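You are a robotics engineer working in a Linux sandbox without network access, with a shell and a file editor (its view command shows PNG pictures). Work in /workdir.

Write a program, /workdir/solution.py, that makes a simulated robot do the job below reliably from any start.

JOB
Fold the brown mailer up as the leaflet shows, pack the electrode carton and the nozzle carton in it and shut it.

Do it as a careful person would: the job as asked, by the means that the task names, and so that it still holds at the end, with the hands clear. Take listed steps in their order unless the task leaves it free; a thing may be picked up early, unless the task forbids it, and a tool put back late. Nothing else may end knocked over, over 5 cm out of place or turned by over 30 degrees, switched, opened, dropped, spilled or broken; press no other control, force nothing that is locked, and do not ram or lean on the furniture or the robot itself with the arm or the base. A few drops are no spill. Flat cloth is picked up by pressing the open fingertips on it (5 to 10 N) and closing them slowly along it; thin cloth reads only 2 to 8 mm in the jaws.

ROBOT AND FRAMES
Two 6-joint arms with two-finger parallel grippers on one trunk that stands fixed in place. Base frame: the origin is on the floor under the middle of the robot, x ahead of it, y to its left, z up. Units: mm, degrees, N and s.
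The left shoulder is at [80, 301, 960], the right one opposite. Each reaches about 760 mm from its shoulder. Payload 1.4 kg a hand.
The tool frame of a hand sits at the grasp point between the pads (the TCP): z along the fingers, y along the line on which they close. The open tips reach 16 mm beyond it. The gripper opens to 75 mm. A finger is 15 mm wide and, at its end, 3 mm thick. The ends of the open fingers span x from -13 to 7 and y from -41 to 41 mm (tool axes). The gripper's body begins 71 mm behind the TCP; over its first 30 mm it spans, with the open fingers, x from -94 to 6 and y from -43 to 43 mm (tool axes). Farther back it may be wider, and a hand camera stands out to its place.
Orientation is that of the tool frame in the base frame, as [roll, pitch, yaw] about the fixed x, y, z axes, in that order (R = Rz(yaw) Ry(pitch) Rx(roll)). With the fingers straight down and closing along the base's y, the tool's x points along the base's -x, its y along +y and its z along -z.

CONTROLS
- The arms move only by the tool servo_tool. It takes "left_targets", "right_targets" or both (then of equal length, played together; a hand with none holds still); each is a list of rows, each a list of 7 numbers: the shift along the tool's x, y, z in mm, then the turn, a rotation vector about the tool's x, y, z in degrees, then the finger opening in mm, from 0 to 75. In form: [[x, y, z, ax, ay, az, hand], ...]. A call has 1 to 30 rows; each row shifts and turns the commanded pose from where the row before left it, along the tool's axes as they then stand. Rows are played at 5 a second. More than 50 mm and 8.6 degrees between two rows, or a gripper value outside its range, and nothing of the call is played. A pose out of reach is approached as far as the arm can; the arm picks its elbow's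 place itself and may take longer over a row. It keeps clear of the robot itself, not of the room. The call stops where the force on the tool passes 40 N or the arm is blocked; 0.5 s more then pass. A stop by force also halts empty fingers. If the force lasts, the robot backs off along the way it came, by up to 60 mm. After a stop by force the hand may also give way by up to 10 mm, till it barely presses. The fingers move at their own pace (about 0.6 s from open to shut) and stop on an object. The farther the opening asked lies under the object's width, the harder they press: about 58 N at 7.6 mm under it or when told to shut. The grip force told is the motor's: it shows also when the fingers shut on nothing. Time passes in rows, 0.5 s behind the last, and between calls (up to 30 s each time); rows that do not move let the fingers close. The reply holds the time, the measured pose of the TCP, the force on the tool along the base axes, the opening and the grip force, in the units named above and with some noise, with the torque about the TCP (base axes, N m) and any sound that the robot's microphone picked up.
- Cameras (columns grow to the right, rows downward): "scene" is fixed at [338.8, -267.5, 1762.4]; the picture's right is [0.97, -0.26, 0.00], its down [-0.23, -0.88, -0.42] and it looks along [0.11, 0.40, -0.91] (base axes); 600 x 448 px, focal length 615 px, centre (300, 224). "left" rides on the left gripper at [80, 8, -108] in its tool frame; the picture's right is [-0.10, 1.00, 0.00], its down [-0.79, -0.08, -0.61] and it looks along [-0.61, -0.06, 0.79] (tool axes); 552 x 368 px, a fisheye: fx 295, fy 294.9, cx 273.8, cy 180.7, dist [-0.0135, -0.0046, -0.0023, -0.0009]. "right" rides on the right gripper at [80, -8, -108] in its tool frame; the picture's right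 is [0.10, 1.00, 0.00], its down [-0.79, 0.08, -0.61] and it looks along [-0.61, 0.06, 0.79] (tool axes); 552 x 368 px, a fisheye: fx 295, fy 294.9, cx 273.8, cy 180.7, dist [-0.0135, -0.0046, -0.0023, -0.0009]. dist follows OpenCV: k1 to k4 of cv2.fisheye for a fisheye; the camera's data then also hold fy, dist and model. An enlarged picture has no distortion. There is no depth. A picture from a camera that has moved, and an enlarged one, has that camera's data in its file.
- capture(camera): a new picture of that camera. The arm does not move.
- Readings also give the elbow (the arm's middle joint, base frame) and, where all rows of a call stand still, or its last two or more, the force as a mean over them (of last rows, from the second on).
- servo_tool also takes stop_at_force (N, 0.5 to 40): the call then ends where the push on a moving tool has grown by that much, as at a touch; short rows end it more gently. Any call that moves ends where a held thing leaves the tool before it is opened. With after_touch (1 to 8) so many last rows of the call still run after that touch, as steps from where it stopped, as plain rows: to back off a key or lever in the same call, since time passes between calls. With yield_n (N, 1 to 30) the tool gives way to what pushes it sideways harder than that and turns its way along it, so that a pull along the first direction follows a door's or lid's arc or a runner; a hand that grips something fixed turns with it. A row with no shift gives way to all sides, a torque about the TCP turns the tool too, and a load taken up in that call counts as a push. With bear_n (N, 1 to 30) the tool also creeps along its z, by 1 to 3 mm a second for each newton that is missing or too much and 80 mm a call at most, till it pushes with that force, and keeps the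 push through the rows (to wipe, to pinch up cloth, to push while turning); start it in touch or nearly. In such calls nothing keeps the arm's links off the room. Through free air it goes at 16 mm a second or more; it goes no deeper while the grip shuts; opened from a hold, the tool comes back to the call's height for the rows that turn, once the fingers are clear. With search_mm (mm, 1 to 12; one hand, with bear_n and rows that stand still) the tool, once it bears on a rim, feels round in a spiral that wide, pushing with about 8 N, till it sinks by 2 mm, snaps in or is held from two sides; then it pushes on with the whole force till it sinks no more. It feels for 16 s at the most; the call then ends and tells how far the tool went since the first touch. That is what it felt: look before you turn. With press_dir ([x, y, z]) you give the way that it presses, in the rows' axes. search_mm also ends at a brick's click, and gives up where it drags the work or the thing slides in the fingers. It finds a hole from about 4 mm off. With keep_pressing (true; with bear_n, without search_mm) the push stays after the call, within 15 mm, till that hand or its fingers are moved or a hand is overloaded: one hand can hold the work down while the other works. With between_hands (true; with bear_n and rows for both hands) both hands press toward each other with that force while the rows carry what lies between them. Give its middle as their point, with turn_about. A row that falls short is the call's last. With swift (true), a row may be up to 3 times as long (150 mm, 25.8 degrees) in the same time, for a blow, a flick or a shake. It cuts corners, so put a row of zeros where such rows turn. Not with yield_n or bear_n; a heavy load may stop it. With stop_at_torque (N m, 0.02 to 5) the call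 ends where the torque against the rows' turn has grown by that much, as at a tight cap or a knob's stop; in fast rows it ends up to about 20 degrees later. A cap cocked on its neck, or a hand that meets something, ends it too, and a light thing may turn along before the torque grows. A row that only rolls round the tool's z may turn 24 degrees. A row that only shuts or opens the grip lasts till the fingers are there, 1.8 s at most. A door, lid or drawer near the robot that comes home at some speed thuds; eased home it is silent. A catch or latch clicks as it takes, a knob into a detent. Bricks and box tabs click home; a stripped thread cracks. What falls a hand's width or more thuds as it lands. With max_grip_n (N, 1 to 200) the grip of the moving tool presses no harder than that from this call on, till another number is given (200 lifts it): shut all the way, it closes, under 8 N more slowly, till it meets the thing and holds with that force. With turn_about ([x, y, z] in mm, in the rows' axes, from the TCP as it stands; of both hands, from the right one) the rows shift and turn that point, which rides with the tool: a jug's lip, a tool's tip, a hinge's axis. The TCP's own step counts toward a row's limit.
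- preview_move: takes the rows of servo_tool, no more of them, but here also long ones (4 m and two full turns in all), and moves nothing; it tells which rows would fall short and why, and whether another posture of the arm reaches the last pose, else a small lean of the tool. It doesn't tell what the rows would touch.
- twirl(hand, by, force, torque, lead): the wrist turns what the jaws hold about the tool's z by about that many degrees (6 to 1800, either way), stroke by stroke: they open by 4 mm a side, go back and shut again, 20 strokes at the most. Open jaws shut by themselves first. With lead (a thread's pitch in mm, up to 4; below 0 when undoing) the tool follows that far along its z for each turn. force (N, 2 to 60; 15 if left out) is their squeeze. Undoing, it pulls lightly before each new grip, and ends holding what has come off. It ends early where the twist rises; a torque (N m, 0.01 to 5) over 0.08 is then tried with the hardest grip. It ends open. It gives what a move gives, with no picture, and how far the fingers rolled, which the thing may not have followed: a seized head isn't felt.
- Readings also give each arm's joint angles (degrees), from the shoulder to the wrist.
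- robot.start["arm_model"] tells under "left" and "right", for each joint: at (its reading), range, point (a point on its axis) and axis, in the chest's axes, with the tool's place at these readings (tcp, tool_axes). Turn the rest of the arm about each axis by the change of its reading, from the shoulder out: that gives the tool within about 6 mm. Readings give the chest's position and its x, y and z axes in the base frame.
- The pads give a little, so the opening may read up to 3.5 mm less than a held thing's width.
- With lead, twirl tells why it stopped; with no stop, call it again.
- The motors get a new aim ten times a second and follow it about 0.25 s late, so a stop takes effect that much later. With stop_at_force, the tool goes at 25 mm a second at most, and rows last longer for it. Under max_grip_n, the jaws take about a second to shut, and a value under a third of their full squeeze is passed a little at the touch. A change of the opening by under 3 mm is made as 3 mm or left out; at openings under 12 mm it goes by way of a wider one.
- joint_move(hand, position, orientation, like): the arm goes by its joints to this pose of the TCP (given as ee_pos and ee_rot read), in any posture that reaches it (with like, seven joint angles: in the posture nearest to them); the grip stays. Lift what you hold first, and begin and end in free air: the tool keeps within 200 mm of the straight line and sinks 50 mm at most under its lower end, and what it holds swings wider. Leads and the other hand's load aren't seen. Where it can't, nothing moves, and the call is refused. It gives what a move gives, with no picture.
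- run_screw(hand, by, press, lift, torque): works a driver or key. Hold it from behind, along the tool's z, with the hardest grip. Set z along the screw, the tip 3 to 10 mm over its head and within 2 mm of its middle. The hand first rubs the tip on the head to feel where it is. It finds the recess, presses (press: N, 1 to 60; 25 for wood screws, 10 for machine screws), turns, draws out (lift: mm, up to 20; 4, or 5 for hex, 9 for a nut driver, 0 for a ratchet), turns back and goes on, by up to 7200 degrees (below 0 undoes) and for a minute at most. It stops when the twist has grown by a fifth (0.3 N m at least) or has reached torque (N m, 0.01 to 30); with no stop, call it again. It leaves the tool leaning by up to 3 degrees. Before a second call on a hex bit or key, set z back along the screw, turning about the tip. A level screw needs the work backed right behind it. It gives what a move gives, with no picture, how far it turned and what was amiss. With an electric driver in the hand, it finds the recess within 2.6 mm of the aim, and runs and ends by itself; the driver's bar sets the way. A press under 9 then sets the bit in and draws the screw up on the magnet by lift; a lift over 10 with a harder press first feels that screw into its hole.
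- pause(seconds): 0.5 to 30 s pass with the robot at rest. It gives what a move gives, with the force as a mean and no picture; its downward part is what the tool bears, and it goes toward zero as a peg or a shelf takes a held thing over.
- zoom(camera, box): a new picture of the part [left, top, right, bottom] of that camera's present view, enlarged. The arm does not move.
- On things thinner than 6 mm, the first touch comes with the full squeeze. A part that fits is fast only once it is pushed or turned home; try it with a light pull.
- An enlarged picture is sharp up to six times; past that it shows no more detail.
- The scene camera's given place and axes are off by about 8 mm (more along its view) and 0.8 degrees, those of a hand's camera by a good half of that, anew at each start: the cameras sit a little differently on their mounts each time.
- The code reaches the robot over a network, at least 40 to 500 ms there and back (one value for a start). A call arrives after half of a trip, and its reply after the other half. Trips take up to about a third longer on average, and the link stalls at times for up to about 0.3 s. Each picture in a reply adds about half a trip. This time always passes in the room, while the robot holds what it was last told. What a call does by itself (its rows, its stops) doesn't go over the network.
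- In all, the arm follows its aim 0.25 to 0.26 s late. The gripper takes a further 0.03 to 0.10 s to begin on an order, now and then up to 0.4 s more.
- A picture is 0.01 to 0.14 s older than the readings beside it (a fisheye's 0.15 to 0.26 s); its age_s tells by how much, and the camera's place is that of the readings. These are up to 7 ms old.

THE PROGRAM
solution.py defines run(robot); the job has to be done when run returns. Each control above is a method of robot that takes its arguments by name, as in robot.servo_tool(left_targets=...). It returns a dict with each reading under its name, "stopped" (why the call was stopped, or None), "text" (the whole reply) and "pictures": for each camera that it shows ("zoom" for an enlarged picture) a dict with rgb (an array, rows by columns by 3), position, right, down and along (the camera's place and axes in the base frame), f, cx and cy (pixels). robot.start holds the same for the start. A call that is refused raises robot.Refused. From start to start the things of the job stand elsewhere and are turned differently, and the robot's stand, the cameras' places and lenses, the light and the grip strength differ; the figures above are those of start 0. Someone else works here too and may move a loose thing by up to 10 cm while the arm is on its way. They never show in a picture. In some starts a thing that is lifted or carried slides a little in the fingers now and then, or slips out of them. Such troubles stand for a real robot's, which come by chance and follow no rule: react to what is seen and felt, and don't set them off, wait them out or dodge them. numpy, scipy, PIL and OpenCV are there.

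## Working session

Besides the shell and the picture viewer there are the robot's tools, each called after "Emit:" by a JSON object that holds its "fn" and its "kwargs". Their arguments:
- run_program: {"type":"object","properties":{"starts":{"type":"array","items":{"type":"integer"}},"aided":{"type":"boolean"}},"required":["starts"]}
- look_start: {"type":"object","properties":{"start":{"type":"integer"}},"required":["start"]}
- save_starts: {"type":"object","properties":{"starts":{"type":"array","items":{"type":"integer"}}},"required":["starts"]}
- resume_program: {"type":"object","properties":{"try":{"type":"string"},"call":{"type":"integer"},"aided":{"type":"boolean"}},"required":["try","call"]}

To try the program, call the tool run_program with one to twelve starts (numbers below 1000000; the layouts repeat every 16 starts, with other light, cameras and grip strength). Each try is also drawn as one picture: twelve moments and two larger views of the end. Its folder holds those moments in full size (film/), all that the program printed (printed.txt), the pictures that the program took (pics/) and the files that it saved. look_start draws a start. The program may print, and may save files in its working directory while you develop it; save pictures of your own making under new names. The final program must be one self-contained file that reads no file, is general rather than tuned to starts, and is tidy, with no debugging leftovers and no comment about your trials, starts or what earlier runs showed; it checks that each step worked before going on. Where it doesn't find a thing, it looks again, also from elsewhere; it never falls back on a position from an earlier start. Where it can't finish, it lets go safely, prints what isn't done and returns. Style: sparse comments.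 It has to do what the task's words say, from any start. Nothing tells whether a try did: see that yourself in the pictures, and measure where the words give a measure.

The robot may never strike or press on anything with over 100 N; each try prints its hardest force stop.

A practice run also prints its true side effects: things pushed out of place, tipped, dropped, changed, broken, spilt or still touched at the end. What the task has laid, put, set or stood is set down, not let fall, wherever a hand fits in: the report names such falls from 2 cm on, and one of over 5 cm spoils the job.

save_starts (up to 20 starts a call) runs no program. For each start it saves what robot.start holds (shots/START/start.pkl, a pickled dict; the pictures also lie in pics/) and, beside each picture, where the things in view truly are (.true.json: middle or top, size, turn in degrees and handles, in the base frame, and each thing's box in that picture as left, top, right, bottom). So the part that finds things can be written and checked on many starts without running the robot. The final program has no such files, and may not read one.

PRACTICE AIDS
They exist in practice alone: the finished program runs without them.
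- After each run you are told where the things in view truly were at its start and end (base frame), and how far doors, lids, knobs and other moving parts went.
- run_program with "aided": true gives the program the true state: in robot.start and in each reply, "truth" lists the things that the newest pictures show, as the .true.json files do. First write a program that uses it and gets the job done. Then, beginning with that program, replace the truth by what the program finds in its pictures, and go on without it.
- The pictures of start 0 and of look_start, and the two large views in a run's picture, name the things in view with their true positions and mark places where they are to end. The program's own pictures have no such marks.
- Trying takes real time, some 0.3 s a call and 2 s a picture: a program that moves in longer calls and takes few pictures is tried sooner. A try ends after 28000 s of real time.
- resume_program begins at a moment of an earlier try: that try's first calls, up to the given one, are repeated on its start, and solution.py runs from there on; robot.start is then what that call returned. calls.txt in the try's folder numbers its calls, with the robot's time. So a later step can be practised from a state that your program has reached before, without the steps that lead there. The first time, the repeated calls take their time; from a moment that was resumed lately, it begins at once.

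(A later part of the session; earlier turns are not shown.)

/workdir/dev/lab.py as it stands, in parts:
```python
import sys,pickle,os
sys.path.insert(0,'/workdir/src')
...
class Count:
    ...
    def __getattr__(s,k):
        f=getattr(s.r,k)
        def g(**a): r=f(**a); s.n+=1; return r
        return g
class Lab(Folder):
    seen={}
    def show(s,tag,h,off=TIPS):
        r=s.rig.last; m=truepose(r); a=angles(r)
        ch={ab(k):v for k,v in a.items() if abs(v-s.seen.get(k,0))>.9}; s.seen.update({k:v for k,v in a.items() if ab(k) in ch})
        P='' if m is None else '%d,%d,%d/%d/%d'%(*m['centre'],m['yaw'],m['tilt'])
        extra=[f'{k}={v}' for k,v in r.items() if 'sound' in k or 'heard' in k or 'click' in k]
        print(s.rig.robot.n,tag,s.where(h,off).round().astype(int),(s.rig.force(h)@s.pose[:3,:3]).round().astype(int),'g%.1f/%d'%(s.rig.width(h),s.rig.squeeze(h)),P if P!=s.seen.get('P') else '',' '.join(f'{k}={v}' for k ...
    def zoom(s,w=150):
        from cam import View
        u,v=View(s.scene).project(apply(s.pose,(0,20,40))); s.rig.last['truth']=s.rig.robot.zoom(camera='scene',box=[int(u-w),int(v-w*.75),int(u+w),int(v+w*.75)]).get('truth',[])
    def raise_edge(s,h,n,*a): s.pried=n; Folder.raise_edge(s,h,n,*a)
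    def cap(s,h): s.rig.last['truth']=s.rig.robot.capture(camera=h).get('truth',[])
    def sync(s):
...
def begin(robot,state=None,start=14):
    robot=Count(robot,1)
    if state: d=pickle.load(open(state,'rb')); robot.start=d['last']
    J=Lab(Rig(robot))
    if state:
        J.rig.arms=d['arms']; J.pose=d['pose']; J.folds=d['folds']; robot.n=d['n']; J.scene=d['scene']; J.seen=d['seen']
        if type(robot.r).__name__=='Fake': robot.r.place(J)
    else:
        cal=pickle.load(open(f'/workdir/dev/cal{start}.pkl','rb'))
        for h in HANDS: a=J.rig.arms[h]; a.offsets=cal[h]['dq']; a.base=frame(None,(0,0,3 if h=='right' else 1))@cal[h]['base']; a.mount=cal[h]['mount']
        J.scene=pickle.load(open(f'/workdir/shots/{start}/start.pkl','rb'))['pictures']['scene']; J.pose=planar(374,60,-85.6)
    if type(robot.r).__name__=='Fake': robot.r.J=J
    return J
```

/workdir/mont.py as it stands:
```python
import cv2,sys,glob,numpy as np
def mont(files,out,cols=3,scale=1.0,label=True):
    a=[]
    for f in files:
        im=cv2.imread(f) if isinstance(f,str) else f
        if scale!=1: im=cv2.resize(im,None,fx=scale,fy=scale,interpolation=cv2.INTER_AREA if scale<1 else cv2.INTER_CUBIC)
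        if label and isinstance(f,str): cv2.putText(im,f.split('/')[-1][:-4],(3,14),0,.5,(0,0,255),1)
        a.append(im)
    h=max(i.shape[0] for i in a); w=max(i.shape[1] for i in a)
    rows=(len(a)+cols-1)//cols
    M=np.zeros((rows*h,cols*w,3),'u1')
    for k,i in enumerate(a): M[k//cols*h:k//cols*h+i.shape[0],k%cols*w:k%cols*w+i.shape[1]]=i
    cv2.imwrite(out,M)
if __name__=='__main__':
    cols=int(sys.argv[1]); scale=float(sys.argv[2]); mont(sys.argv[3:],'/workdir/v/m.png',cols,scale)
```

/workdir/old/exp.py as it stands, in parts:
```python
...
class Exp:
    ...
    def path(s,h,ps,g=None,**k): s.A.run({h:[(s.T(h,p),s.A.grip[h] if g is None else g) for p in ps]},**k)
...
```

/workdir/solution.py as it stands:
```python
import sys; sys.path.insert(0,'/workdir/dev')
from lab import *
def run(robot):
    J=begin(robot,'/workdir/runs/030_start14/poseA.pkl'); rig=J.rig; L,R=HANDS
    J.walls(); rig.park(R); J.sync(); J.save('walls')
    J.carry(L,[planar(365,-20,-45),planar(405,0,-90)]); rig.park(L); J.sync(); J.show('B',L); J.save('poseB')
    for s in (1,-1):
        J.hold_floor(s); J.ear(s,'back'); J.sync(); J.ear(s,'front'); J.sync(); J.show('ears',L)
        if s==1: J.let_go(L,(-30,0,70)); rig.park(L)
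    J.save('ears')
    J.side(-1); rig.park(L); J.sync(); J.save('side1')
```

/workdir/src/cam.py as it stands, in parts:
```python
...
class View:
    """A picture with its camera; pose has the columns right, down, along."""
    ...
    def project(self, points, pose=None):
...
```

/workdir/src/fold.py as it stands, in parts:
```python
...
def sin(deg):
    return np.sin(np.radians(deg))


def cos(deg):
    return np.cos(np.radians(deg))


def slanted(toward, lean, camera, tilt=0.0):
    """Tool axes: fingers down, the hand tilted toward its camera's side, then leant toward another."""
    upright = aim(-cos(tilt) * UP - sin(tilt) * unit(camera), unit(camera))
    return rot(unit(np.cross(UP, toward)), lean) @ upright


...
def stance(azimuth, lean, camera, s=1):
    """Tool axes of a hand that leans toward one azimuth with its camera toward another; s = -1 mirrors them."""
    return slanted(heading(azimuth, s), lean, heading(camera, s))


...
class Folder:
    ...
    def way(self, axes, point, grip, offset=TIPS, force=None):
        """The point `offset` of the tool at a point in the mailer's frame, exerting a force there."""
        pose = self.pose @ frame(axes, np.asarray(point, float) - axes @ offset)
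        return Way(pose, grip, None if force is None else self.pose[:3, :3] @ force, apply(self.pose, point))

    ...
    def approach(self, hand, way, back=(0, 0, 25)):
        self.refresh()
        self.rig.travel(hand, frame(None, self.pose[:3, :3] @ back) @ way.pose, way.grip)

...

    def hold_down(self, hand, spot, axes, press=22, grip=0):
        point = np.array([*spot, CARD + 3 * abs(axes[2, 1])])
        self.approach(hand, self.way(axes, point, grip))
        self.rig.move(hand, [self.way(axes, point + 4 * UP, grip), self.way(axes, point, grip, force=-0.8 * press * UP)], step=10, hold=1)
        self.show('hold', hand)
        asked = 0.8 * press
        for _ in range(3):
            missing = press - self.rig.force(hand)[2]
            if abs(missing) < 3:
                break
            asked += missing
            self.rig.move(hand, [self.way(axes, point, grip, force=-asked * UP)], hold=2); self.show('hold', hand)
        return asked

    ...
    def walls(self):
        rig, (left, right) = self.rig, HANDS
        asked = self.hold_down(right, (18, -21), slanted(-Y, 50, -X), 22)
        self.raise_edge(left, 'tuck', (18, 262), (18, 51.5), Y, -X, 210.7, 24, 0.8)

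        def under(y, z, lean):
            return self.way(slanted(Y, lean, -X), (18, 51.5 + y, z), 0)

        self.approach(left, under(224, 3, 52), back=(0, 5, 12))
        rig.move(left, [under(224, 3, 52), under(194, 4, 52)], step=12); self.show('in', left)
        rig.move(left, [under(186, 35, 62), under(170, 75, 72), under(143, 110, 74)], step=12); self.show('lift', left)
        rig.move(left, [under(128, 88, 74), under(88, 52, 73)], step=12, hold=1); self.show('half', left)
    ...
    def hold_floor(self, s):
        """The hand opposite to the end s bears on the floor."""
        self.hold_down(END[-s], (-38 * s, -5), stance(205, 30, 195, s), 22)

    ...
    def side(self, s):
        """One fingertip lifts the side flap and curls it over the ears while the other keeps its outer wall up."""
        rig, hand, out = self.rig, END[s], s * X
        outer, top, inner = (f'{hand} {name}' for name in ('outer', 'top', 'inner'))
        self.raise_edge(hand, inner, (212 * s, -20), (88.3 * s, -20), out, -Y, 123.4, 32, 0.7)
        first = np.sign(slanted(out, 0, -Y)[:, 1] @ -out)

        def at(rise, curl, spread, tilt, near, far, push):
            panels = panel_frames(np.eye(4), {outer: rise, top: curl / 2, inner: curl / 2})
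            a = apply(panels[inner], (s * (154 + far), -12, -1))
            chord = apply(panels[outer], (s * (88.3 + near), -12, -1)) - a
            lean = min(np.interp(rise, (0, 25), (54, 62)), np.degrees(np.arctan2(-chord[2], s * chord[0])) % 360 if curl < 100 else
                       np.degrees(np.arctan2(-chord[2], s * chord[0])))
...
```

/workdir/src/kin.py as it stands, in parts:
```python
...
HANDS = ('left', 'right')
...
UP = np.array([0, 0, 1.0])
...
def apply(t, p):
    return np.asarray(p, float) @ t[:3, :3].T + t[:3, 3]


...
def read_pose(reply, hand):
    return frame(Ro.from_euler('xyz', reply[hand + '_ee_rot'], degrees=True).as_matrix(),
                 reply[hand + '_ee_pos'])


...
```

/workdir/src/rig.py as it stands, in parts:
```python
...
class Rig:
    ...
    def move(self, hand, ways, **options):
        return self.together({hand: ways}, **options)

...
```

View /workdir/v/leaf.png

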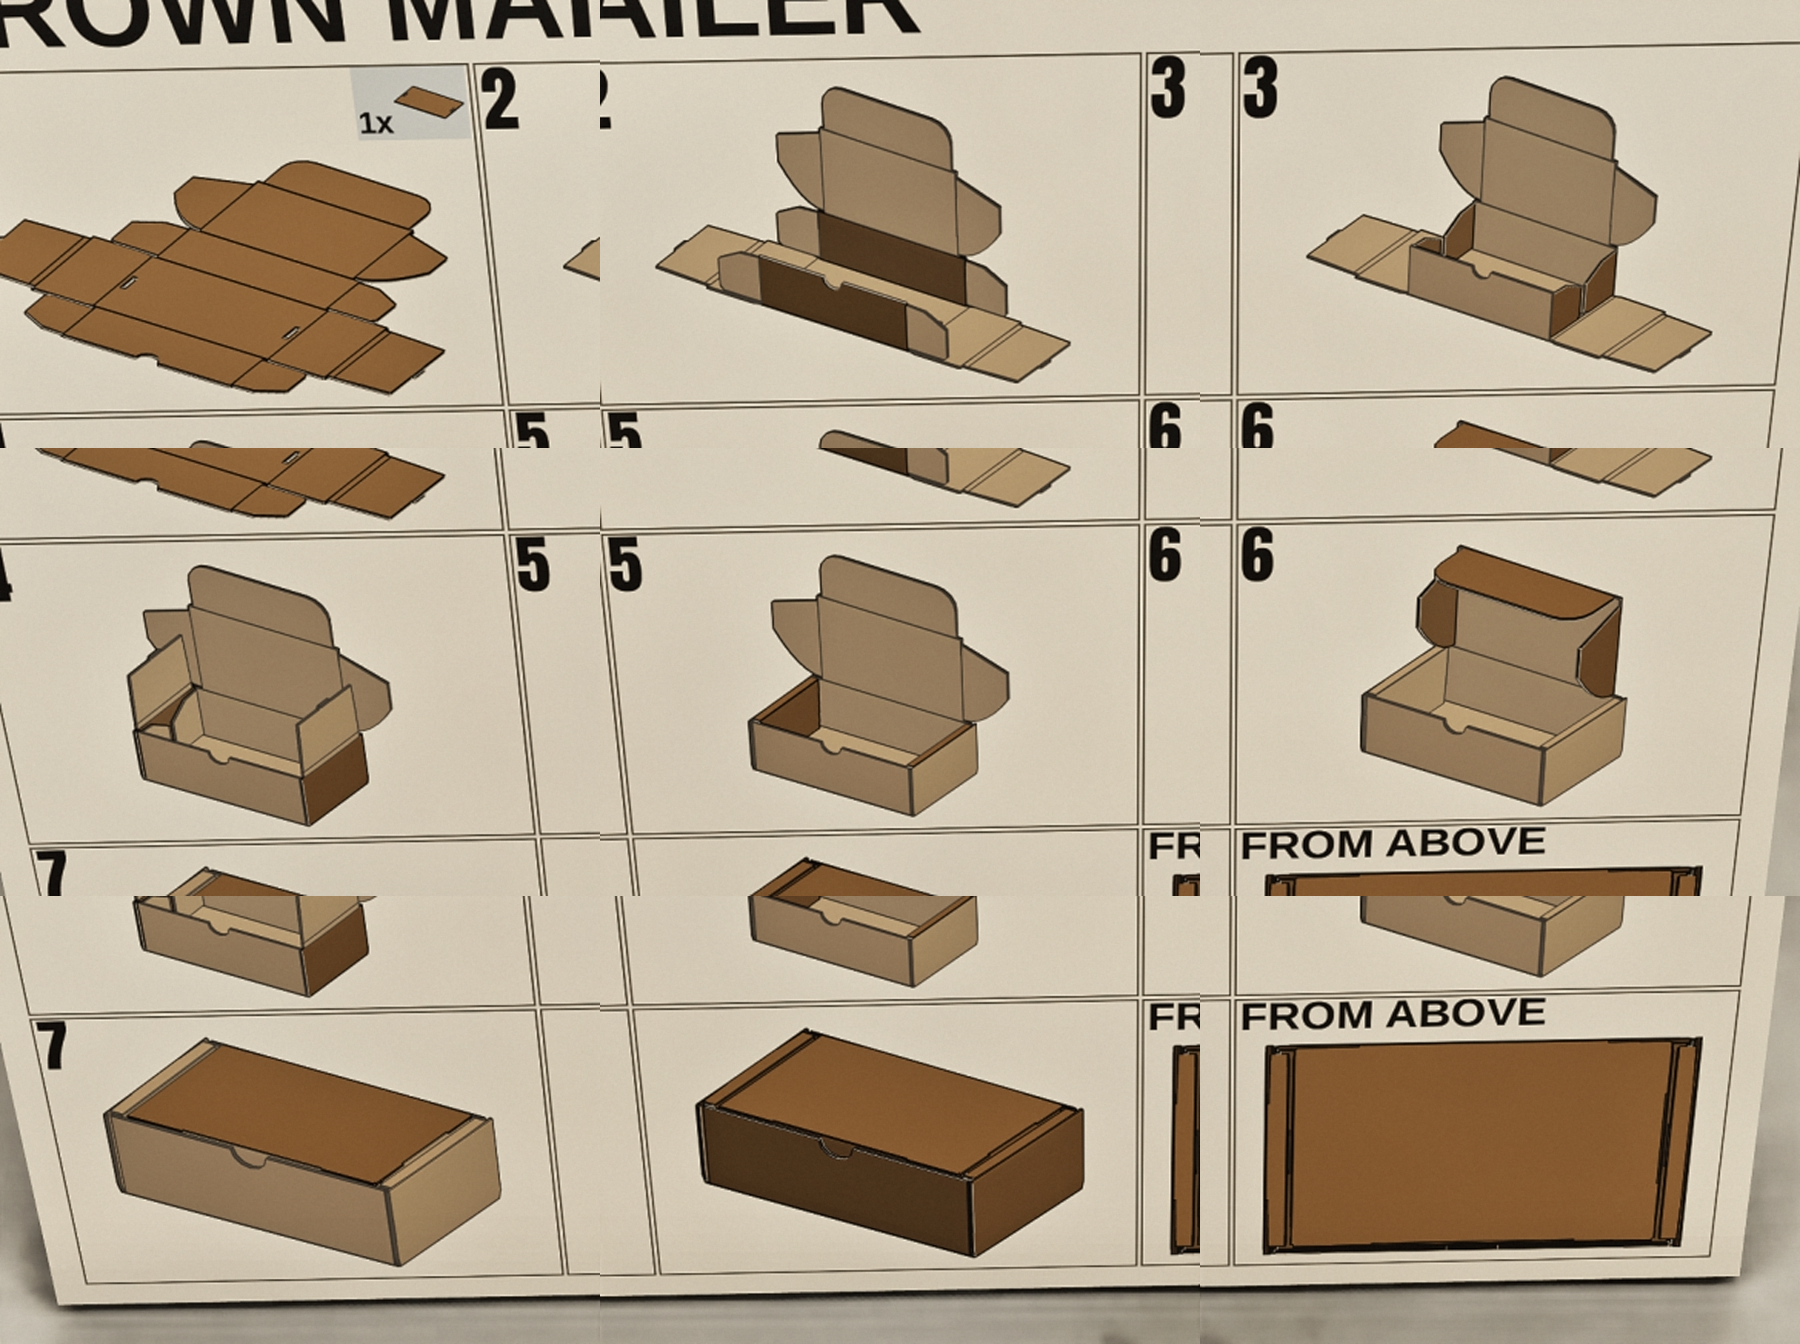

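View /workdir/start0/pics/000_scene.png

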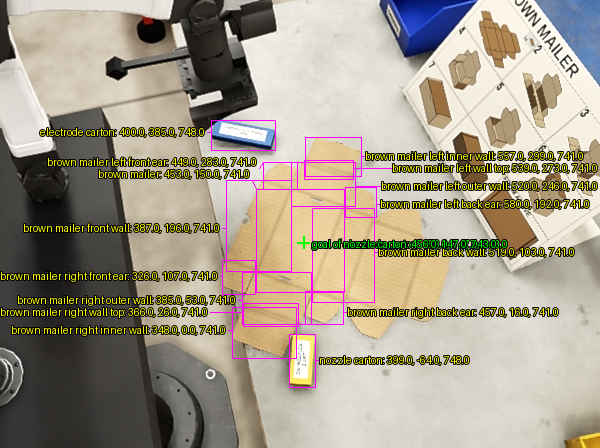

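```bash
cd /workdir; sed -i "s/Y, -X, 210.7, 24, 0.8)/Y, -X, 210.7, 38, 0.8)/; s/out, -Y, 123.4, 32, 0.7)/out, -Y, 123.4, 42, 0.7)/" src/fold.py; python3 dev/dry.py 14 2>&1 | grep -v "^[0-9]* hold" | tail -80
```

```text
49 in [ 18 246   4] [0 0 0] g0.0/0  
DRY: {'tuck': 4}
50 lift [ 18 195 110] [0 0 0] g0.0/0  
51 half [ 18 140  52] [0 0 0] g0.0/0  
52 arc [ 18  51 102] [0 0 0] g0.0/0  
53 deep [ 18 101  20] [0 0 0] g0.0/0  
54 top [18 18 34] [0 0 0] g0.0/0  
56 lid [18 18 34] [0 0 0] g0.0/0  
56 lid [ 18 -21   5] [0 0 0] g0.0/0  
57 lid [18 18 34] [0 0 0] g0.0/0  
58 lid [ 18 -21   5] [0 0 0] g0.0/0  
58 held [18 18 34] [0 0 0] g0.0/0  
59 off [18 77 42] [0 0 0] g0.0/0  
70 down [  25 -118    1] [0 0 0] g34.0/0  
71 edge [  25 -111    1] [0 0 0] g34.0/0  
DRY: {'other': 17}
72 up [ 25 -96  40] [0 0 0] g34.0/0  
73 off [  25 -118   26] [0 0 0] g34.0/0  
edge at [  25.  -109.4   15.5]
DRY: {'front': -3}
76 in [ 18 -96   4] [0 0 0] g0.0/0  
DRY: {'front': 5, 'other': 14}
77 top [ 18 -18  35] [0 0 0] g0.0/0  
78 held [ 18 -18  35] [0 0 0] g0.0/0  
DRY: {'other': 14}
79 off [ 18 -77  42] [0 0 0] g0.0/0  
SAVED walls 83
carry [-25.  -57.1  36.6] 43.34645937216166
DRY: {'front': -2}
86 pinch [-25 -57  37] [0 0 0] g0.0/0  
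DRY: {'front': -3, 'left wing': 0, 'lid': -10, 'tuck': -9, 'back': 6}
87 carried [-17  64  40] [0 0 0] g0.0/0  
DRY: {'lid': -12, 'tuck': -10}
89 set [-25 -57  37] [0 0 0] g34.0/0  
92 B [-440 -135  214] [0 0 0] g34.0/0  
SAVED poseB 92
100 top [63 29 34] [0 0 0] g0.0/0  
101 off [113  31  34] [0 0 0] g0.0/0  
106 top [ 65 -27  34] [0 0 0] g0.0/0  
107 off [112 -30  34] [0 0 0] g0.0/0  
109 ears [-38  -5   3] [0 0 0] g0.0/0  
DRY: {'limit': 1}
119 top [-63  29  34] [0 0 0] g0.0/0  
120 off [-113   31   34] [0 0 0] g0.0/0  
125 top [-65 -27  34] [0 0 0] g0.0/0  
126 off [-112  -30   34] [0 0 0] g0.0/0  
128 ears [-137  -30   49] [0 0 0] g0.0/0  
SAVED ears 128
130 down [-219  -20    0] [0 0 0] g34.0/0  
131 edge [-212  -20    0] [0 0 0] g34.0/0  
DRY: {'left wing': 0}
132 up [-180  -20   83] [0 0 0] g34.0/0  
DRY: {'left wing': -2}
133 off [-215  -20   49] [0 0 0] g34.0/0  
edge at [-210.3  -20.    15.6]
DRY: {'left inner': -1}
136 in [-195  -12    4] [0 0 0] g0.0/0  
DRY: {'left inner': 4}
137 (15, 35) [-174   -9   41] [0 0 0] g0.0/0  
138 (35, 48) [-147   -9   71] [0 0 0] g0.0/0  
139 (52, 66) [-113   -9   84] [0 0 0] g0.0/0  
140 (62, 80) [-102   -9   61] [0 0 0] g50.6/0  
141 (78, 80) [-85  -9  62] [0 0 0] g50.6/0  
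142 (90, 85) [-72  -9  59] [0 0 0] g49.6/0  
144 (90, 110) [-71  -9  51] [0 0 0] g44.2/0  
DRY: {'other': 16}
145 (90, 135) [-74  -9  41] [0 0 0] g37.2/0  
DRY: {'other': 15, 'left front ear': -3}
146 (90, 160) [-79  -9  28] [0 0 0] g27.8/0  
DRY: {'other': 19, 'left front ear': -2}
148 18 [-85 -12  22] [0 0 0] g18.0/0  
DRY: {'other': 19, 'left front ear': -3}
149 shut [-85 -12  22] [0 0 0] g0.0/0  

DRY: {'other': 19, 'left front ear': 3}
151 open [-85 -12  22] [0 0 0] g34.0/0  
DRY: {'other': 19, 'left front ear': 5}
152 away [-85 -32  82] [0 0 0] g34.0/0  
SAVED side1 154
calls 120 time 243 cpu 7
```

Emit:
{"fn": "resume_program", "kwargs": {"try": "030_start14", "call": 36, "aided": true}}

```text
start 14: the program crashed; ended at 182 s after 52 calls; force stops 0; side effects: sp box is still touched; picture: runs/038_start14/film.png
truly, at the start (base frame, mm): brown mailer middle [374.0, 60.0, 741.0], turned -86.0 degrees; electrode carton middle [340.0, 415.0, 748.0], turned 61.0 degrees; brown mailer inside top [378.0, 61.0, 743.0], turned -86.0 degrees; nozzle carton middle [440.0, -198.0, 748.0], turned 62.0 degrees; brown mailer left wall top middle [362.0, 211.0, 741.0], turned to -0.0 degrees (shut 90.0, open 0.0); brown mailer left outer wall middle [365.0, 178.0, 741.0], turned to -0.0 degrees (shut 90.0, open 0.0); brown mailer right front ear middle [303.0, -53.0, 741.0], turned to -0.0 degrees (shut 90.0, open 0.0); brown mailer left inner wall middle [360.0, 243.0, 741.0], turned to -0.0 degrees (shut 90.0, open 0.0); brown mailer left front ear middle [286.0, 161.0, 741.0], turned to -0.0 degrees (shut 90.0, open 0.0); brown mailer left back ear middle [445.0, 174.0, 741.0], turned to 0.0 degrees (shut 90.0, open 0.0); brown mailer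 front wall middle [293.0, 54.0, 741.0], turned to 0.0 degrees (shut 90.0, open 0.0); brown mailer right outer wall middle [383.0, -57.0, 741.0], turned to -0.0 degrees (shut 90.0, open 0.0); brown mailer right wall top middle [385.0, -90.0, 741.0], turned to -0.0 degrees (shut 90.0, open 0.0); brown mailer right inner wall middle [388.0, -122.0, 741.0], turned to -0.0 degrees (shut 90.0, open 0.0); brown mailer back wall middle [455.0, 67.0, 741.0], turned to -0.0 degrees (shut 90.0, open 0.0); brown mailer left lid wing middle [526.0, 171.0, 741.0], turned to 0.0 degrees (shut 90.0, open 0.0)
truly, at the end (base frame, mm): brown mailer middle [364.0, -33.0, 741.0], turned 4.0 degrees; electrode carton middle [340.0, 415.0, 748.0], turned 61.0 degrees; brown mailer inside top [363.0, -29.0, 743.0], turned 4.0 degrees; nozzle carton middle [401.0, -374.0, 748.0], turned 0.0 degrees; brown mailer back wall middle [360.0, 22.0, 771.0], turned to 82.5 degrees (shut 90.0, open 0.0); brown mailer front wall middle [369.0, -114.0, 741.0], turned to 0.0 degrees (shut 90.0, open 0.0); brown mailer right front ear middle [476.0, -106.0, 742.0], turned to 0.2 degrees (shut 90.0, open 0.0); brown mailer right back ear middle [467.0, 30.0, 769.0], turned to -2.0 degrees (shut 90.0, open 0.0); brown mailer lid middle [359.0, 34.0, 849.0], turned to -1.9 degrees (shut 90.0, open 0.0); brown mailer right outer wall middle [481.0, -26.0, 742.0], turned to 0.6 degrees (shut 90.0, open 0.0); brown mailer left back ear middle [253.0, 16.0, 769.0], turned to -2.0 degrees (shut 90.0, open 0.0); brown mailer right lid wing middle [458.0, 41.0, 849.0], turned to -0.6 degrees (shut 90.0, open 0.0); brown mailer left outer wall middle [246.0, -40.0, 742.0], turned to 0.3 degrees (shut 90.0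, open 0.0); brown mailer right wall top middle [514.0, -24.0, 742.0], turned to 0.0 degrees (shut 90.0, open 0.0); brown mailer left front ear middle [261.0, -119.0, 742.0], turned to 0.1 degrees (shut 90.0, open 0.0); brown mailer left lid wing middle [261.0, 28.0, 849.0], turned to 0.3 degrees (shut 90.0, open 0.0)
truly, parts that move: brown mailer left wall top turns from 90 (shut) to 0 (open) degrees: -0 at the start, -0 to 0.3 on the way, 0.3 at the end; brown mailer left outer wall turns from 90 (shut) to 0 (open) degrees: -0 at the start, -0 to 0.4 on the way, 0.3 at the end; brown mailer right front ear turns from 90 (shut) to 0 (open) degrees: -0 at the start, -0 to 0.2 on the way, 0.2 at the end; brown mailer left inner wall turns from 90 (shut) to 0 (open) degrees: -0 at the start, -0 to -0 on the way, -0 at the end; brown mailer left front ear turns from 90 (shut) to 0 (open) degrees: -0 at the start, -0 to 0.2 on the way, 0.1 at the end; brown mailer left back ear turns from 90 (shut) to 0 (open) degrees: 0 at the start, -15.2 to 0.2 on the way, -2 at the end; brown mailer front wall turns from 90 (shut) to 0 (open) degrees: 0 at the start, 0 to 0.3 on the way, 0 at the end; brown mailer right outer wall turns from 90 (shut) to 0 (open) degrees: -0 at the start, -0 to 0.9 on the way, 0.6 at the end
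4] g30.5/3  
49 up [ 20 207 128] [-2  3  0] g30.2/0  tuck=5.4 lid=33.4 back=14.7
50 off [ 19 261  73] [ 3 -1  1] g30.0/0  tuck=1.0 lid=10.7 back=-0.0
edge at [ 18.  259.5  29.2]
53 in [ 18 245   5] [ 2  1 -1] g0.0/45  
54 lift [ 19 195 107] [ 3  4 -1] g0.0/45  lid=31.4 back=14.7
55 half [ 21 139  53] [0 3 1] g0.0/45 362,-39,741/-3/0 lid=48.7 back=7.9
56 arc [ 19  51 105] [-1  3  2] g0.0/45  lid=53.6 back=64.7
57 deep [ 20 100  22] [0 1 1] g0.0/45  back=28.2 lid=26.1
58 top [17 17 36] [-2  7  7] g0.0/45  back=135.9 lid=9.2 Rbe=-2.7 Lbe=-2.7
60 lid [17 19 33] [2 8 8] g0.0/45 365,-35,741/4/0 back=142.0 lid=-22.0 Rbe=-14.8 Lbe=-14.8
60 lid [ 24 -30  -1] [ 3 -8 26] g0.0/39  
61 lid [17 19 33] [2 8 8] g0.0/45  
62 lid [ 23 -30  -2] [  3 -12  27] g0.0/39  lid=-5.1
62 held [18 19 33] [-1  8  6] g0.0/45  
63 off [20 75 44] [-2  1  1] g0.0/45  back=82.7 lid=-1.9 Rbe=-2.1 Lbe=-2.1
69 hold [16 18  3] [-1  0 25] g0.0/45 364,-33,741/4/0 
70 hold [17 16  4] [-1  1 21] g0.0/45  
72 down [  26 -119    0] [-1 -1  3] g30.0/0  
73 edge [  26 -107    1] [-1 -9  4] g30.5/3  
74 up [ 28 -83  41] [ 2  0 -1] g30.0/0  
75 off [  26 -116   27] [2 1 0] g30.0/0  
edge at [  25. -111.    0.]
78 down [  26 -119    0] [-1 -1  4] g30.0/0  
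79 edge [  27 -107    1] [ 0 -9  4] g30.5/3  
80 up [ 28 -84  41] [ 0  0 -1] g30.0/0  
81 off [  26 -117   27] [ 2  0 -2] g30.0/0  
edge at [  25. -111.    0.]
84 down [  26 -119    0] [-2 -1  4] g30.0/0  
85 edge [  26 -107    1] [ 4 -8  4] g30.5/3  
86 up [ 28 -83  40] [ 0  0 -1] g30.0/0  
87 off [  26 -117   27] [ 0 -1 -1] g30.0/0  
edge at [  25. -111.    0.]
Traceback (most recent call last):
  File "solution.py", line 5, in run
    J.walls(); rig.park(R); J.sync(); J.save('walls')
    ~~~~~~~^^
  File "/workdir/src/fold.py", line 211, in walls
    self.raise_edge(right, 'front', (25, -111), (25, -51.5), -Y, -X, 59.5, 42, 0)
    ~~~~~~~~~~~~~~~^^^^^^^^^^^^^^^^^^^^^^^^^^^^^^^^^^^^^^^^^^^^^^^^^^^^^^^^^^^^^^
  File "/workdir/dev/lab.py", line 28, in raise_edge
    def raise_edge(s,h,n,*a): s.pried=n; Folder.raise_edge(s,h,n,*a)
                                         ~~~~~~~~~~~~~~~~~^^^^^^^^^^
  File "/workdir/src/fold.py", line 167, in raise_edge
    raise Trouble(f'the {name} does not come up')
rig.Trouble: the front does not come up
```

```bash
cd /workdir; python3 - <<'E'
s=open('dev/lab.py').read()
s=s.replace("""        def g(**a): r=f(**a); s.n+=1; return r
""","""        def g(**a):
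            r=f(**a); s.n+=1; J=s.__dict__.get('J')
            if J is not None and type(s.r).__name__!='Fake':
                last=r if 'left_ee_pos' in r else J.rig.last
                with open('states.pkl','ab') as fh: pickle.dump(dict(arms=J.rig.arms,pose=J.pose,folds=J.folds,n=s.n,seen=J.seen,last={k:v for k,v in last.items() if k!='pictures'}),fh)
            return r
""")
s=s.replace("""    if state: d=pickle.load(open(state,'rb')); robot.start=d['last']
    J=Lab(Rig(robot))
""","""    if isinstance(state,tuple):
        fh=open(glob.glob(f'/workdir/runs/{state[0]:03d}_*')[0]+'/states.pkl','rb')
        while True:
            d=pickle.load(fh)
            if d['n']==state[1]: break
        d['scene']=pickle.load(open(f'/workdir/shots/{start}/start.pkl','rb'))['pictures']['scene']; robot.start=d['last']
    elif state: d=pickle.load(open(state,'rb')); robot.start=d['last']
    J=Lab(Rig(robot)); robot.J=J
""").replace("import sys,pickle,os","import sys,pickle,os,glob")
s=s.replace("    def cap(s,h):","    def tips(s,h,w=60): s.rig.robot.zoom(camera=h,box=[274-w,165-int(w*.67),274+w,165+int(w*.67)])\n    def cap(s,h):")
open('dev/lab.py','w').write(s)
E
python3 - <<'E'
import sys,pickle; sys.path.insert(0,'/workdir/src')
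from cam import *
d=pickle.load(open('/workdir/shots/14/start.pkl','rb'))
for h in HANDS:
    V=View(d['pictures'][h]); print(V.project(apply(read_pose(d,h),np.array([[0,15,16],[0,-15,16],[0,0,16.]]))))
E
cat > solution.py <<'E'
import sys; sys.path.insert(0,'/workdir/dev')
from lab import *
def lift(J,hand,hinge,out,camera,length,top,lean,push,pr,pic=False):
    rig, grip = J.rig, 30
    pad = (0.5, np.sign(slanted(out, 0, camera)[:, 1] @ out) * grip / 2, TIP)
    def at(angle, gap, push, press):
        along = cos(angle) * out + sin(angle) * UP
        return J.way(slanted(out, lean, camera), np.r_[hinge, 0.5] + (length + gap) * along, grip, pad, -push * along - press * UP)
    print('---',lean,push,pr)
    J.approach(hand, at(0, 7, 0, 0))
    rig.move(hand, [at(0, 7, 0, -8), at(0, 7, 0, pr)], step=10, hold=1); J.show('down', hand, pad)
    rig.move(hand, [at(0, 0, push, pr)], step=7, hold=1); J.show('edge', hand, pad)
    if pic: J.tips(hand)
    rig.move(hand, [at(0, 0, push-2, pr - 4), at(0, 0, push-3, -1)],hold=1); J.show('unl', hand, pad)
    if pic: J.tips(hand)
    rig.move(hand, [at(a, 0, push-3, -1) for a in (2,4,6,8)],hold=1); J.show('8', hand, pad)
    if pic: J.tips(hand)
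    rig.move(hand, [at(4, 12, 0, 0)], step=15); J.show('off', hand, pad)
def run(robot):
    J=begin(robot,'/workdir/runs/030_start14/poseA.pkl'); rig=J.rig; L,R=HANDS
    J.approach(R, J.way(slanted(-Y, 16, -X), (25, -125, 30), 0))
    J.hold_down(L, (18, 16), slanted(-Y, 3, -X, 16))
    for v in ((16,11,6,True),(16,11,10,False),(4,11,6,True),(28,11,6,False),(16,7,6,False),(16,16,8,False)):
        lift(J,R,(25,-51.5),-Y,-X,59.5,42,*v)
E
```

```text
[[303.68927168 150.93475562]
 [244.21486216 155.77336888]
 [273.79611929 153.27139906]]
[[303.55298148 157.22141548]
 [243.76326015 152.31645005]
 [273.83063897 154.69148867]]
```

Emit:
{"fn": "resume_program", "kwargs": {"try": "030_start14", "call": 36, "aided": true}}

```text
start 14: the program ran to its end; ended at 131 s after 46 calls; force stops 1, the hardest at 40 N; side effects: sp box is still touched; picture: runs/039_start14/film.png
truly, at the start (base frame, mm): brown mailer middle [374.0, 60.0, 741.0], turned -86.0 degrees; electrode carton middle [340.0, 415.0, 748.0], turned 61.0 degrees; brown mailer inside top [378.0, 61.0, 743.0], turned -86.0 degrees; nozzle carton middle [440.0, -198.0, 748.0], turned 62.0 degrees; brown mailer left wall top middle [362.0, 211.0, 741.0], turned to -0.0 degrees (shut 90.0, open 0.0); brown mailer left outer wall middle [365.0, 178.0, 741.0], turned to -0.0 degrees (shut 90.0, open 0.0); brown mailer right front ear middle [303.0, -53.0, 741.0], turned to -0.0 degrees (shut 90.0, open 0.0); brown mailer left inner wall middle [360.0, 243.0, 741.0], turned to -0.0 degrees (shut 90.0, open 0.0); brown mailer left front ear middle [286.0, 161.0, 741.0], turned to -0.0 degrees (shut 90.0, open 0.0); brown mailer left back ear middle [445.0, 174.0, 741.0], turned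 to 0.0 degrees (shut 90.0, open 0.0); brown mailer front wall middle [293.0, 54.0, 741.0], turned to 0.0 degrees (shut 90.0, open 0.0); brown mailer right outer wall middle [383.0, -57.0, 741.0], turned to -0.0 degrees (shut 90.0, open 0.0); brown mailer right wall top middle [385.0, -90.0, 741.0], turned to -0.0 degrees (shut 90.0, open 0.0); brown mailer right inner wall middle [388.0, -122.0, 741.0], turned to -0.0 degrees (shut 90.0, open 0.0); brown mailer back wall middle [455.0, 67.0, 741.0], turned to -0.0 degrees (shut 90.0, open 0.0); brown mailer left lid wing middle [526.0, 171.0, 741.0], turned to 0.0 degrees (shut 90.0, open 0.0)
truly, at the end (base frame, mm): brown mailer middle [362.0, -26.0, 741.0], turned 0.0 degrees; electrode carton middle [340.0, 415.0, 748.0], turned 61.0 degrees; brown mailer inside top [363.0, -22.0, 743.0], turned 0.0 degrees; nozzle carton middle [401.0, -374.0, 748.0], turned 0.0 degrees; brown mailer front wall middle [362.0, -107.0, 742.0], turned to 0.8 degrees (shut 90.0, open 0.0); brown mailer back wall middle [363.0, 55.0, 742.0], turned to 0.0 degrees (shut 90.0, open 0.0); brown mailer right front ear middle [470.0, -106.0, 742.0], turned to 0.1 degrees (shut 90.0, open 0.0); brown mailer right outer wall middle [480.0, -27.0, 741.0], turned to 0.0 degrees (shut 90.0, open 0.0); brown mailer right back ear middle [470.0, 53.0, 742.0], turned to 0.6 degrees (shut 90.0, open 0.0); brown mailer left outer wall middle [244.0, -25.0, 742.0], turned to 0.1 degrees (shut 90.0, open 0.0); brown mailer left front ear middle [255.0, -105.0, 742.0], turned to 0.1 degrees (shut 90.0, open 0.0); brown mailer left back ear middle [255.0, 54.0, 742.0], turned to 0.3 degrees (shut 90.0, open 0.0); brown mailer right wall top middle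 [513.0, -27.0, 742.0], turned to 0.2 degrees (shut 90.0, open 0.0); brown mailer lid middle [363.0, 134.0, 742.0], turned to -0.0 degrees (shut 90.0, open 0.0); brown mailer left wall top middle [212.0, -25.0, 742.0], turned to 0.2 degrees (shut 90.0, open 0.0); brown mailer right inner wall middle [545.0, -27.0, 742.0], turned to -0.0 degrees (shut 90.0, open 0.0)
truly, parts that move: brown mailer left wall top turns from 90 (shut) to 0 (open) degrees: -0 at the start, -0 to 0.3 on the way, 0.2 at the end; brown mailer left outer wall turns from 90 (shut) to 0 (open) degrees: -0 at the start, -0 to 0.4 on the way, 0.1 at the end; brown mailer right front ear turns from 90 (shut) to 0 (open) degrees: -0 at the start, -0 to 0.1 on the way, 0.1 at the end; brown mailer left inner wall turns from 90 (shut) to 0 (open) degrees: -0 at the start, -0 to -0 on the way, -0 at the end; brown mailer left front ear turns from 90 (shut) to 0 (open) degrees: -0 at the start, -0 to 0.1 on the way, 0.1 at the end; brown mailer left back ear turns from 90 (shut) to 0 (open) degrees: 0 at the start, 0 to 0.3 on the way, 0.3 at the end; brown mailer front wall turns from 90 (shut) to 0 (open) degrees: 0 at the start, 0 to 7.7 on the way, 0.8 at the end; brown mailer right outer wall turns from 90 (shut) to 0 (open) degrees: -0 at the start, -0 to -0 on the way, 0 at the end
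39 hold [13 16  3] [-1  0 26] g0.0/45 362,-40,741/-3/0 
40 hold [14 16  4] [-1  0 22] g0.0/45  
--- 16 11 6
42 down [  27 -119    0] [ 1 -1  4] g30.0/0  
43 edge [  27 -107    1] [-1 -8  4] g30.5/3  
45 unl [  28 -108    2] [ 3 -4 -1] g30.5/2  
47 8 [  28 -107   10] [ 3 -4 -3] g30.5/2  front=7.6
49 off [  25 -121    7] [-1  0  1] g30.0/0  front=0.0
--- 16 11 10
51 down [  26 -119    0] [ 2  0 10] g29.7/0  
52 edge [  26 -107    0] [-2 -8  7] g30.5/3 362,-40,741/-2/0 
53 unl [  27 -107    3] [ 0 -6 -3] g30.5/3 363,-40,741/-2/0 front=1.4
54 8 [  27 -107    9] [ 0 -5 -3] g30.5/2  front=7.7
55 off [  24 -122    7] [-1  0  0] g30.0/0  front=0.1
--- 4 11 6
57 down [  26 -117    0] [-1  0  3] g30.0/0  
INTERRUPTED None [('right hand out of reach, approached as far as the arm can', 'row 3 (row 3: the arm would meet the other arm; short by 7.0 mm and 1.0 degrees)')]
58 edge [  27 -111    0] [-1 -2  2] g30.0/0  
INTERRUPTED None [('right hand out of reach, approached as far as the arm can', 'row 1 (row 1: the arm would meet the other arm; short by 11.0 mm and 2.0 degrees)')]
60 unl [  27 -109    1] [ 2  1 -1] g30.0/1  
INTERRUPTED None [('right hand out of reach, approached as far as the arm can', 'row 1 (row 1: the arm would meet the other arm; short by 9.0 mm and 2.0 degrees)')]
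62 8 [  27 -109    0] [ 1 -1  1] g30.0/0  
64 off [  26 -119    4] [ 0  1 -1] g30.0/0  
--- 28 11 6
66 down [  26 -114    0] [ 2 -2  9] g29.7/0  
67 edge [  26 -107    1] [ -1 -11  10] g30.5/2 363,-39,741/-2/0 
68 unl [  27 -107    2] [ 2 -6  2] g30.5/2  
69 8 [  27 -107    7] [-1 -4 -2] g30.5/2  front=4.1
70 off [  26 -120    4] [ 0 -1  0] g30.0/0  front=0.7
--- 16 7 6
72 down [  26 -115    0] [-2  0 10] g30.0/0  
73 edge [  26 -111    0] [-1 -9 10] g30.5/2  
74 unl [  26 -108    1] [ 0 -2  0] g30.2/1  
75 8 [  26 -102    9] [ 1 -1 -1] g30.0/0  
76 off [  26 -120    5] [ 2  1 -1] g30.0/0  
--- 16 16 8
78 down [  26 -115   -1] [ 0 -1 13] g29.7/0  
INTERRUPTED stopped in row 5 (left hand): the force on the tool passed its limit at 40 N (the readings are from after the stop); the commanded pose is now the measured one []
79 edge [  27 -109    1] [ 0 -1  2] g30.0/0  
80 unl [ 30 -94   5] [ 3 -4 -1] g30.2/1 363,-27,742/0/0 front=3.5
81 8 [ 30 -84  15] [ 1  0 -2] g30.0/0 362,-26,741/0/0 front=0.8
82 off [  26 -122    5] [1 0 1] g30.0/0
```

```bash
cd /workdir; ls runs/039_start14/pics | head -30; python3 mont.py 3 1 $(ls runs/039_start14/pics/*zoom*.png | head -6)
```

```text
051_zoom.json
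051_zoom.png
061_zoom.json
061_zoom.png
063_zoom.json
063_zoom.png
066_zoom.json
066_zoom.png
079_zoom.json
079_zoom.png
081_zoom.json
081_zoom.png
083_zoom.json
083_zoom.png
```

View /workdir/v/m.png

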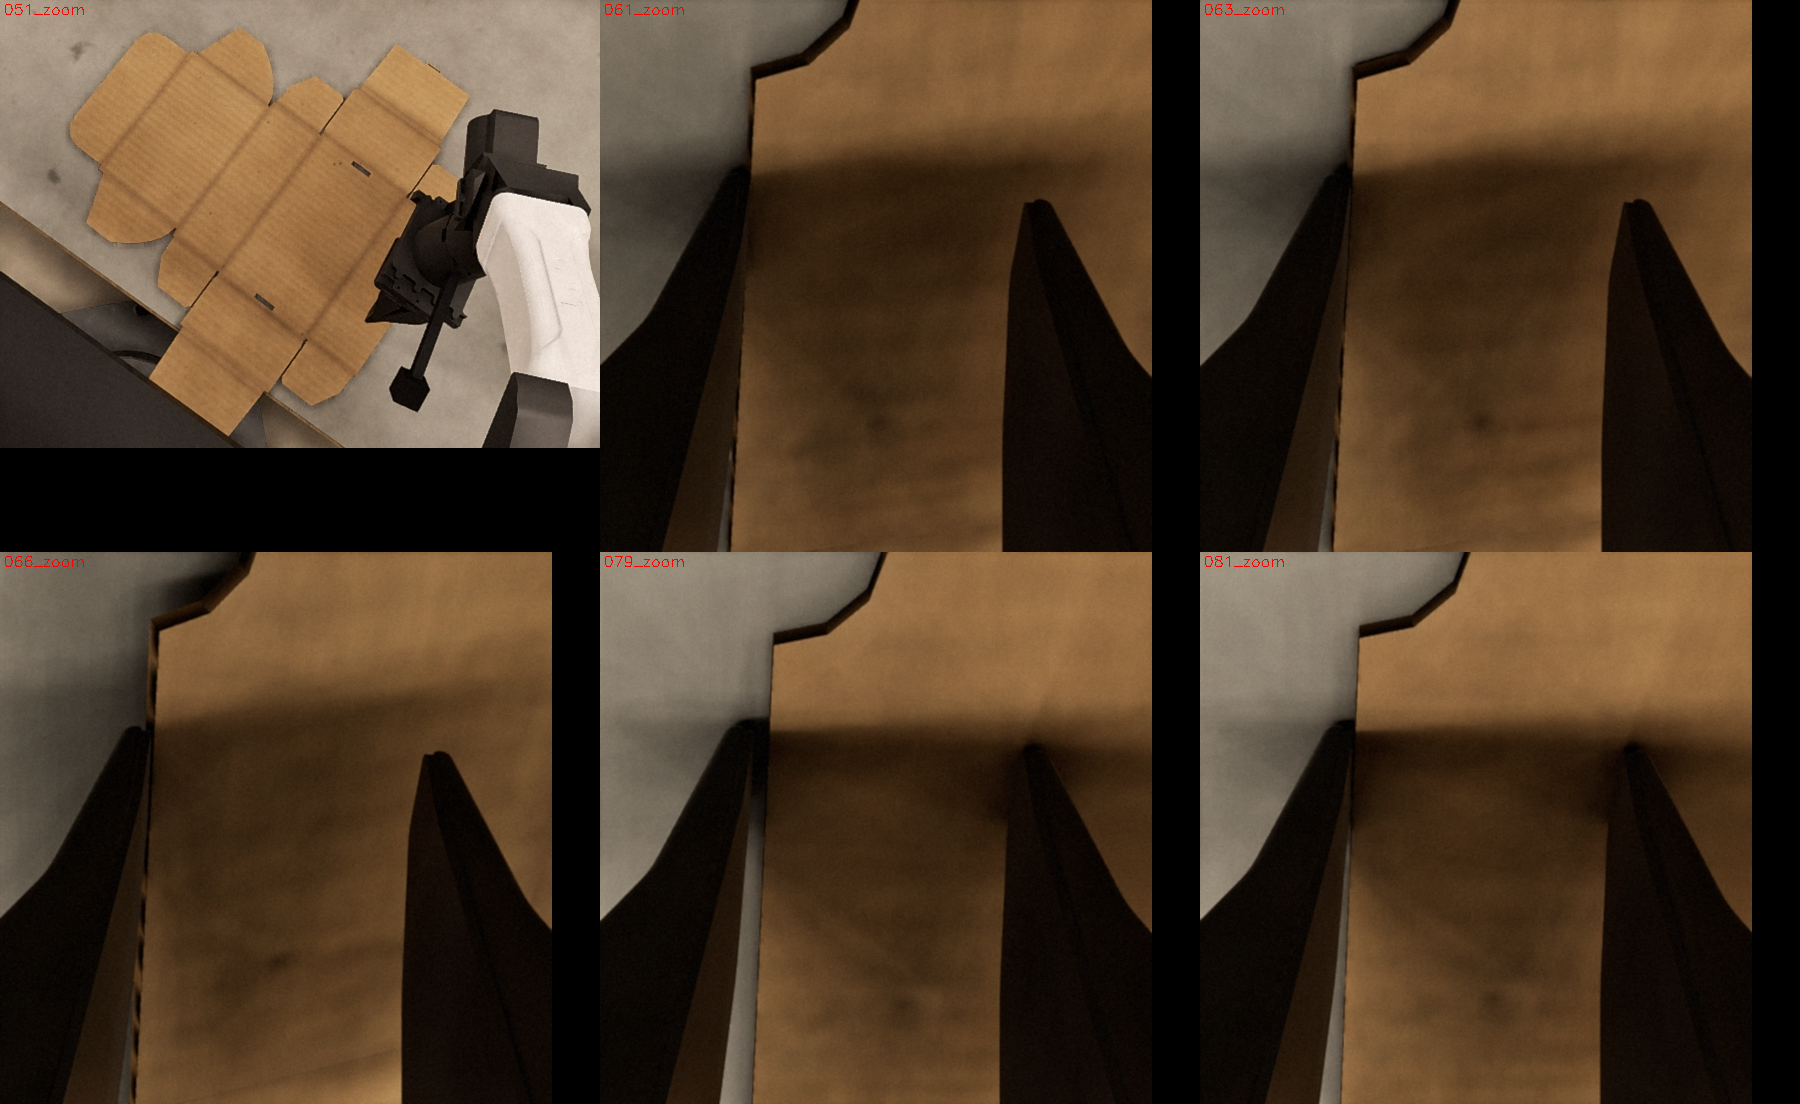

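```bash
cd /workdir; python3 - <<'E'
s=open('src/fold.py').read()
s=s.replace("def hold_down(self, hand, spot, axes, press=22, grip=0):","def hold_down(self, hand, spot, axes, brace=0 * UP, press=22, grip=0):")
s=s.replace("force=-0.8 * press * UP)]","force=brace - 0.8 * press * UP)]").replace("[self.way(axes, point, grip, force=-asked * UP)], hold=2)","[self.way(axes, point, grip, force=brace - asked * UP)], hold=2)")
s=s.replace("slanted(-Y, 50, -X), 22)","slanted(-Y, 50, -X))").replace("stance(205, 30, 195, s), 22)","stance(205, 30, 195, s))")
open('src/fold.py','w').write(s)
E
cat > solution.py <<'E'
import sys; sys.path.insert(0,'/workdir/dev')
from lab import *
def lift(J,hand,hinge,out,camera,length,lean,p0,push,da,x=25):
    rig, grip = J.rig, 30
    pad = (0.5, np.sign(slanted(out, 0, camera)[:, 1] @ out) * grip / 2, TIP)
    def at(angle, gap, push, press):
        along = cos(angle) * out + sin(angle) * UP
        return J.way(slanted(out, lean, camera), np.r_[x,hinge[1], 0.5] + (length + gap) * along, grip, pad, -push * along - press * UP)
    print('---',lean,p0,push,da)
    J.approach(hand, at(0, 7, 0, 0))
    rig.move(hand, [at(0, 7, 0, -8), at(0, 7, 0, 6)], step=10, hold=1)
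    rig.move(hand, [at(0, 0, p0, 6)], step=7, hold=1); J.show('edge', hand, pad); J.show('hold','left')
    rig.move(hand, [at(0, 0, push, 2), at(0, 0, push, -1)]+[at(a, 0, push, -1) for a in np.arange(da,12.1,da)],hold=2); J.show('12', hand, pad)
    rig.move(hand, [at(8,0,2,0),at(4, 12, 0, 0)], step=15); J.show('off', hand, pad)
def run(robot):
    J=begin(robot,'/workdir/runs/030_start14/poseA.pkl'); rig=J.rig; L,R=HANDS
    J.approach(R, J.way(slanted(-Y, 16, -X), (25, -125, 30), 0))
    J.hold_down(L, (18, 16), slanted(-Y, 3, -X, 16),-5*Y)
    for v in ((16,11,8,4),(16,11,8,2),(16,12,12,4),(16,12,12,2),(16,15,14,4),(16,15,14,2),(12,13,13,2,50),(22,13,13,2)):
        lift(J,R,(25,-51.5),-Y,-X,59.5,*v)
E
```

```text
(no output)
```

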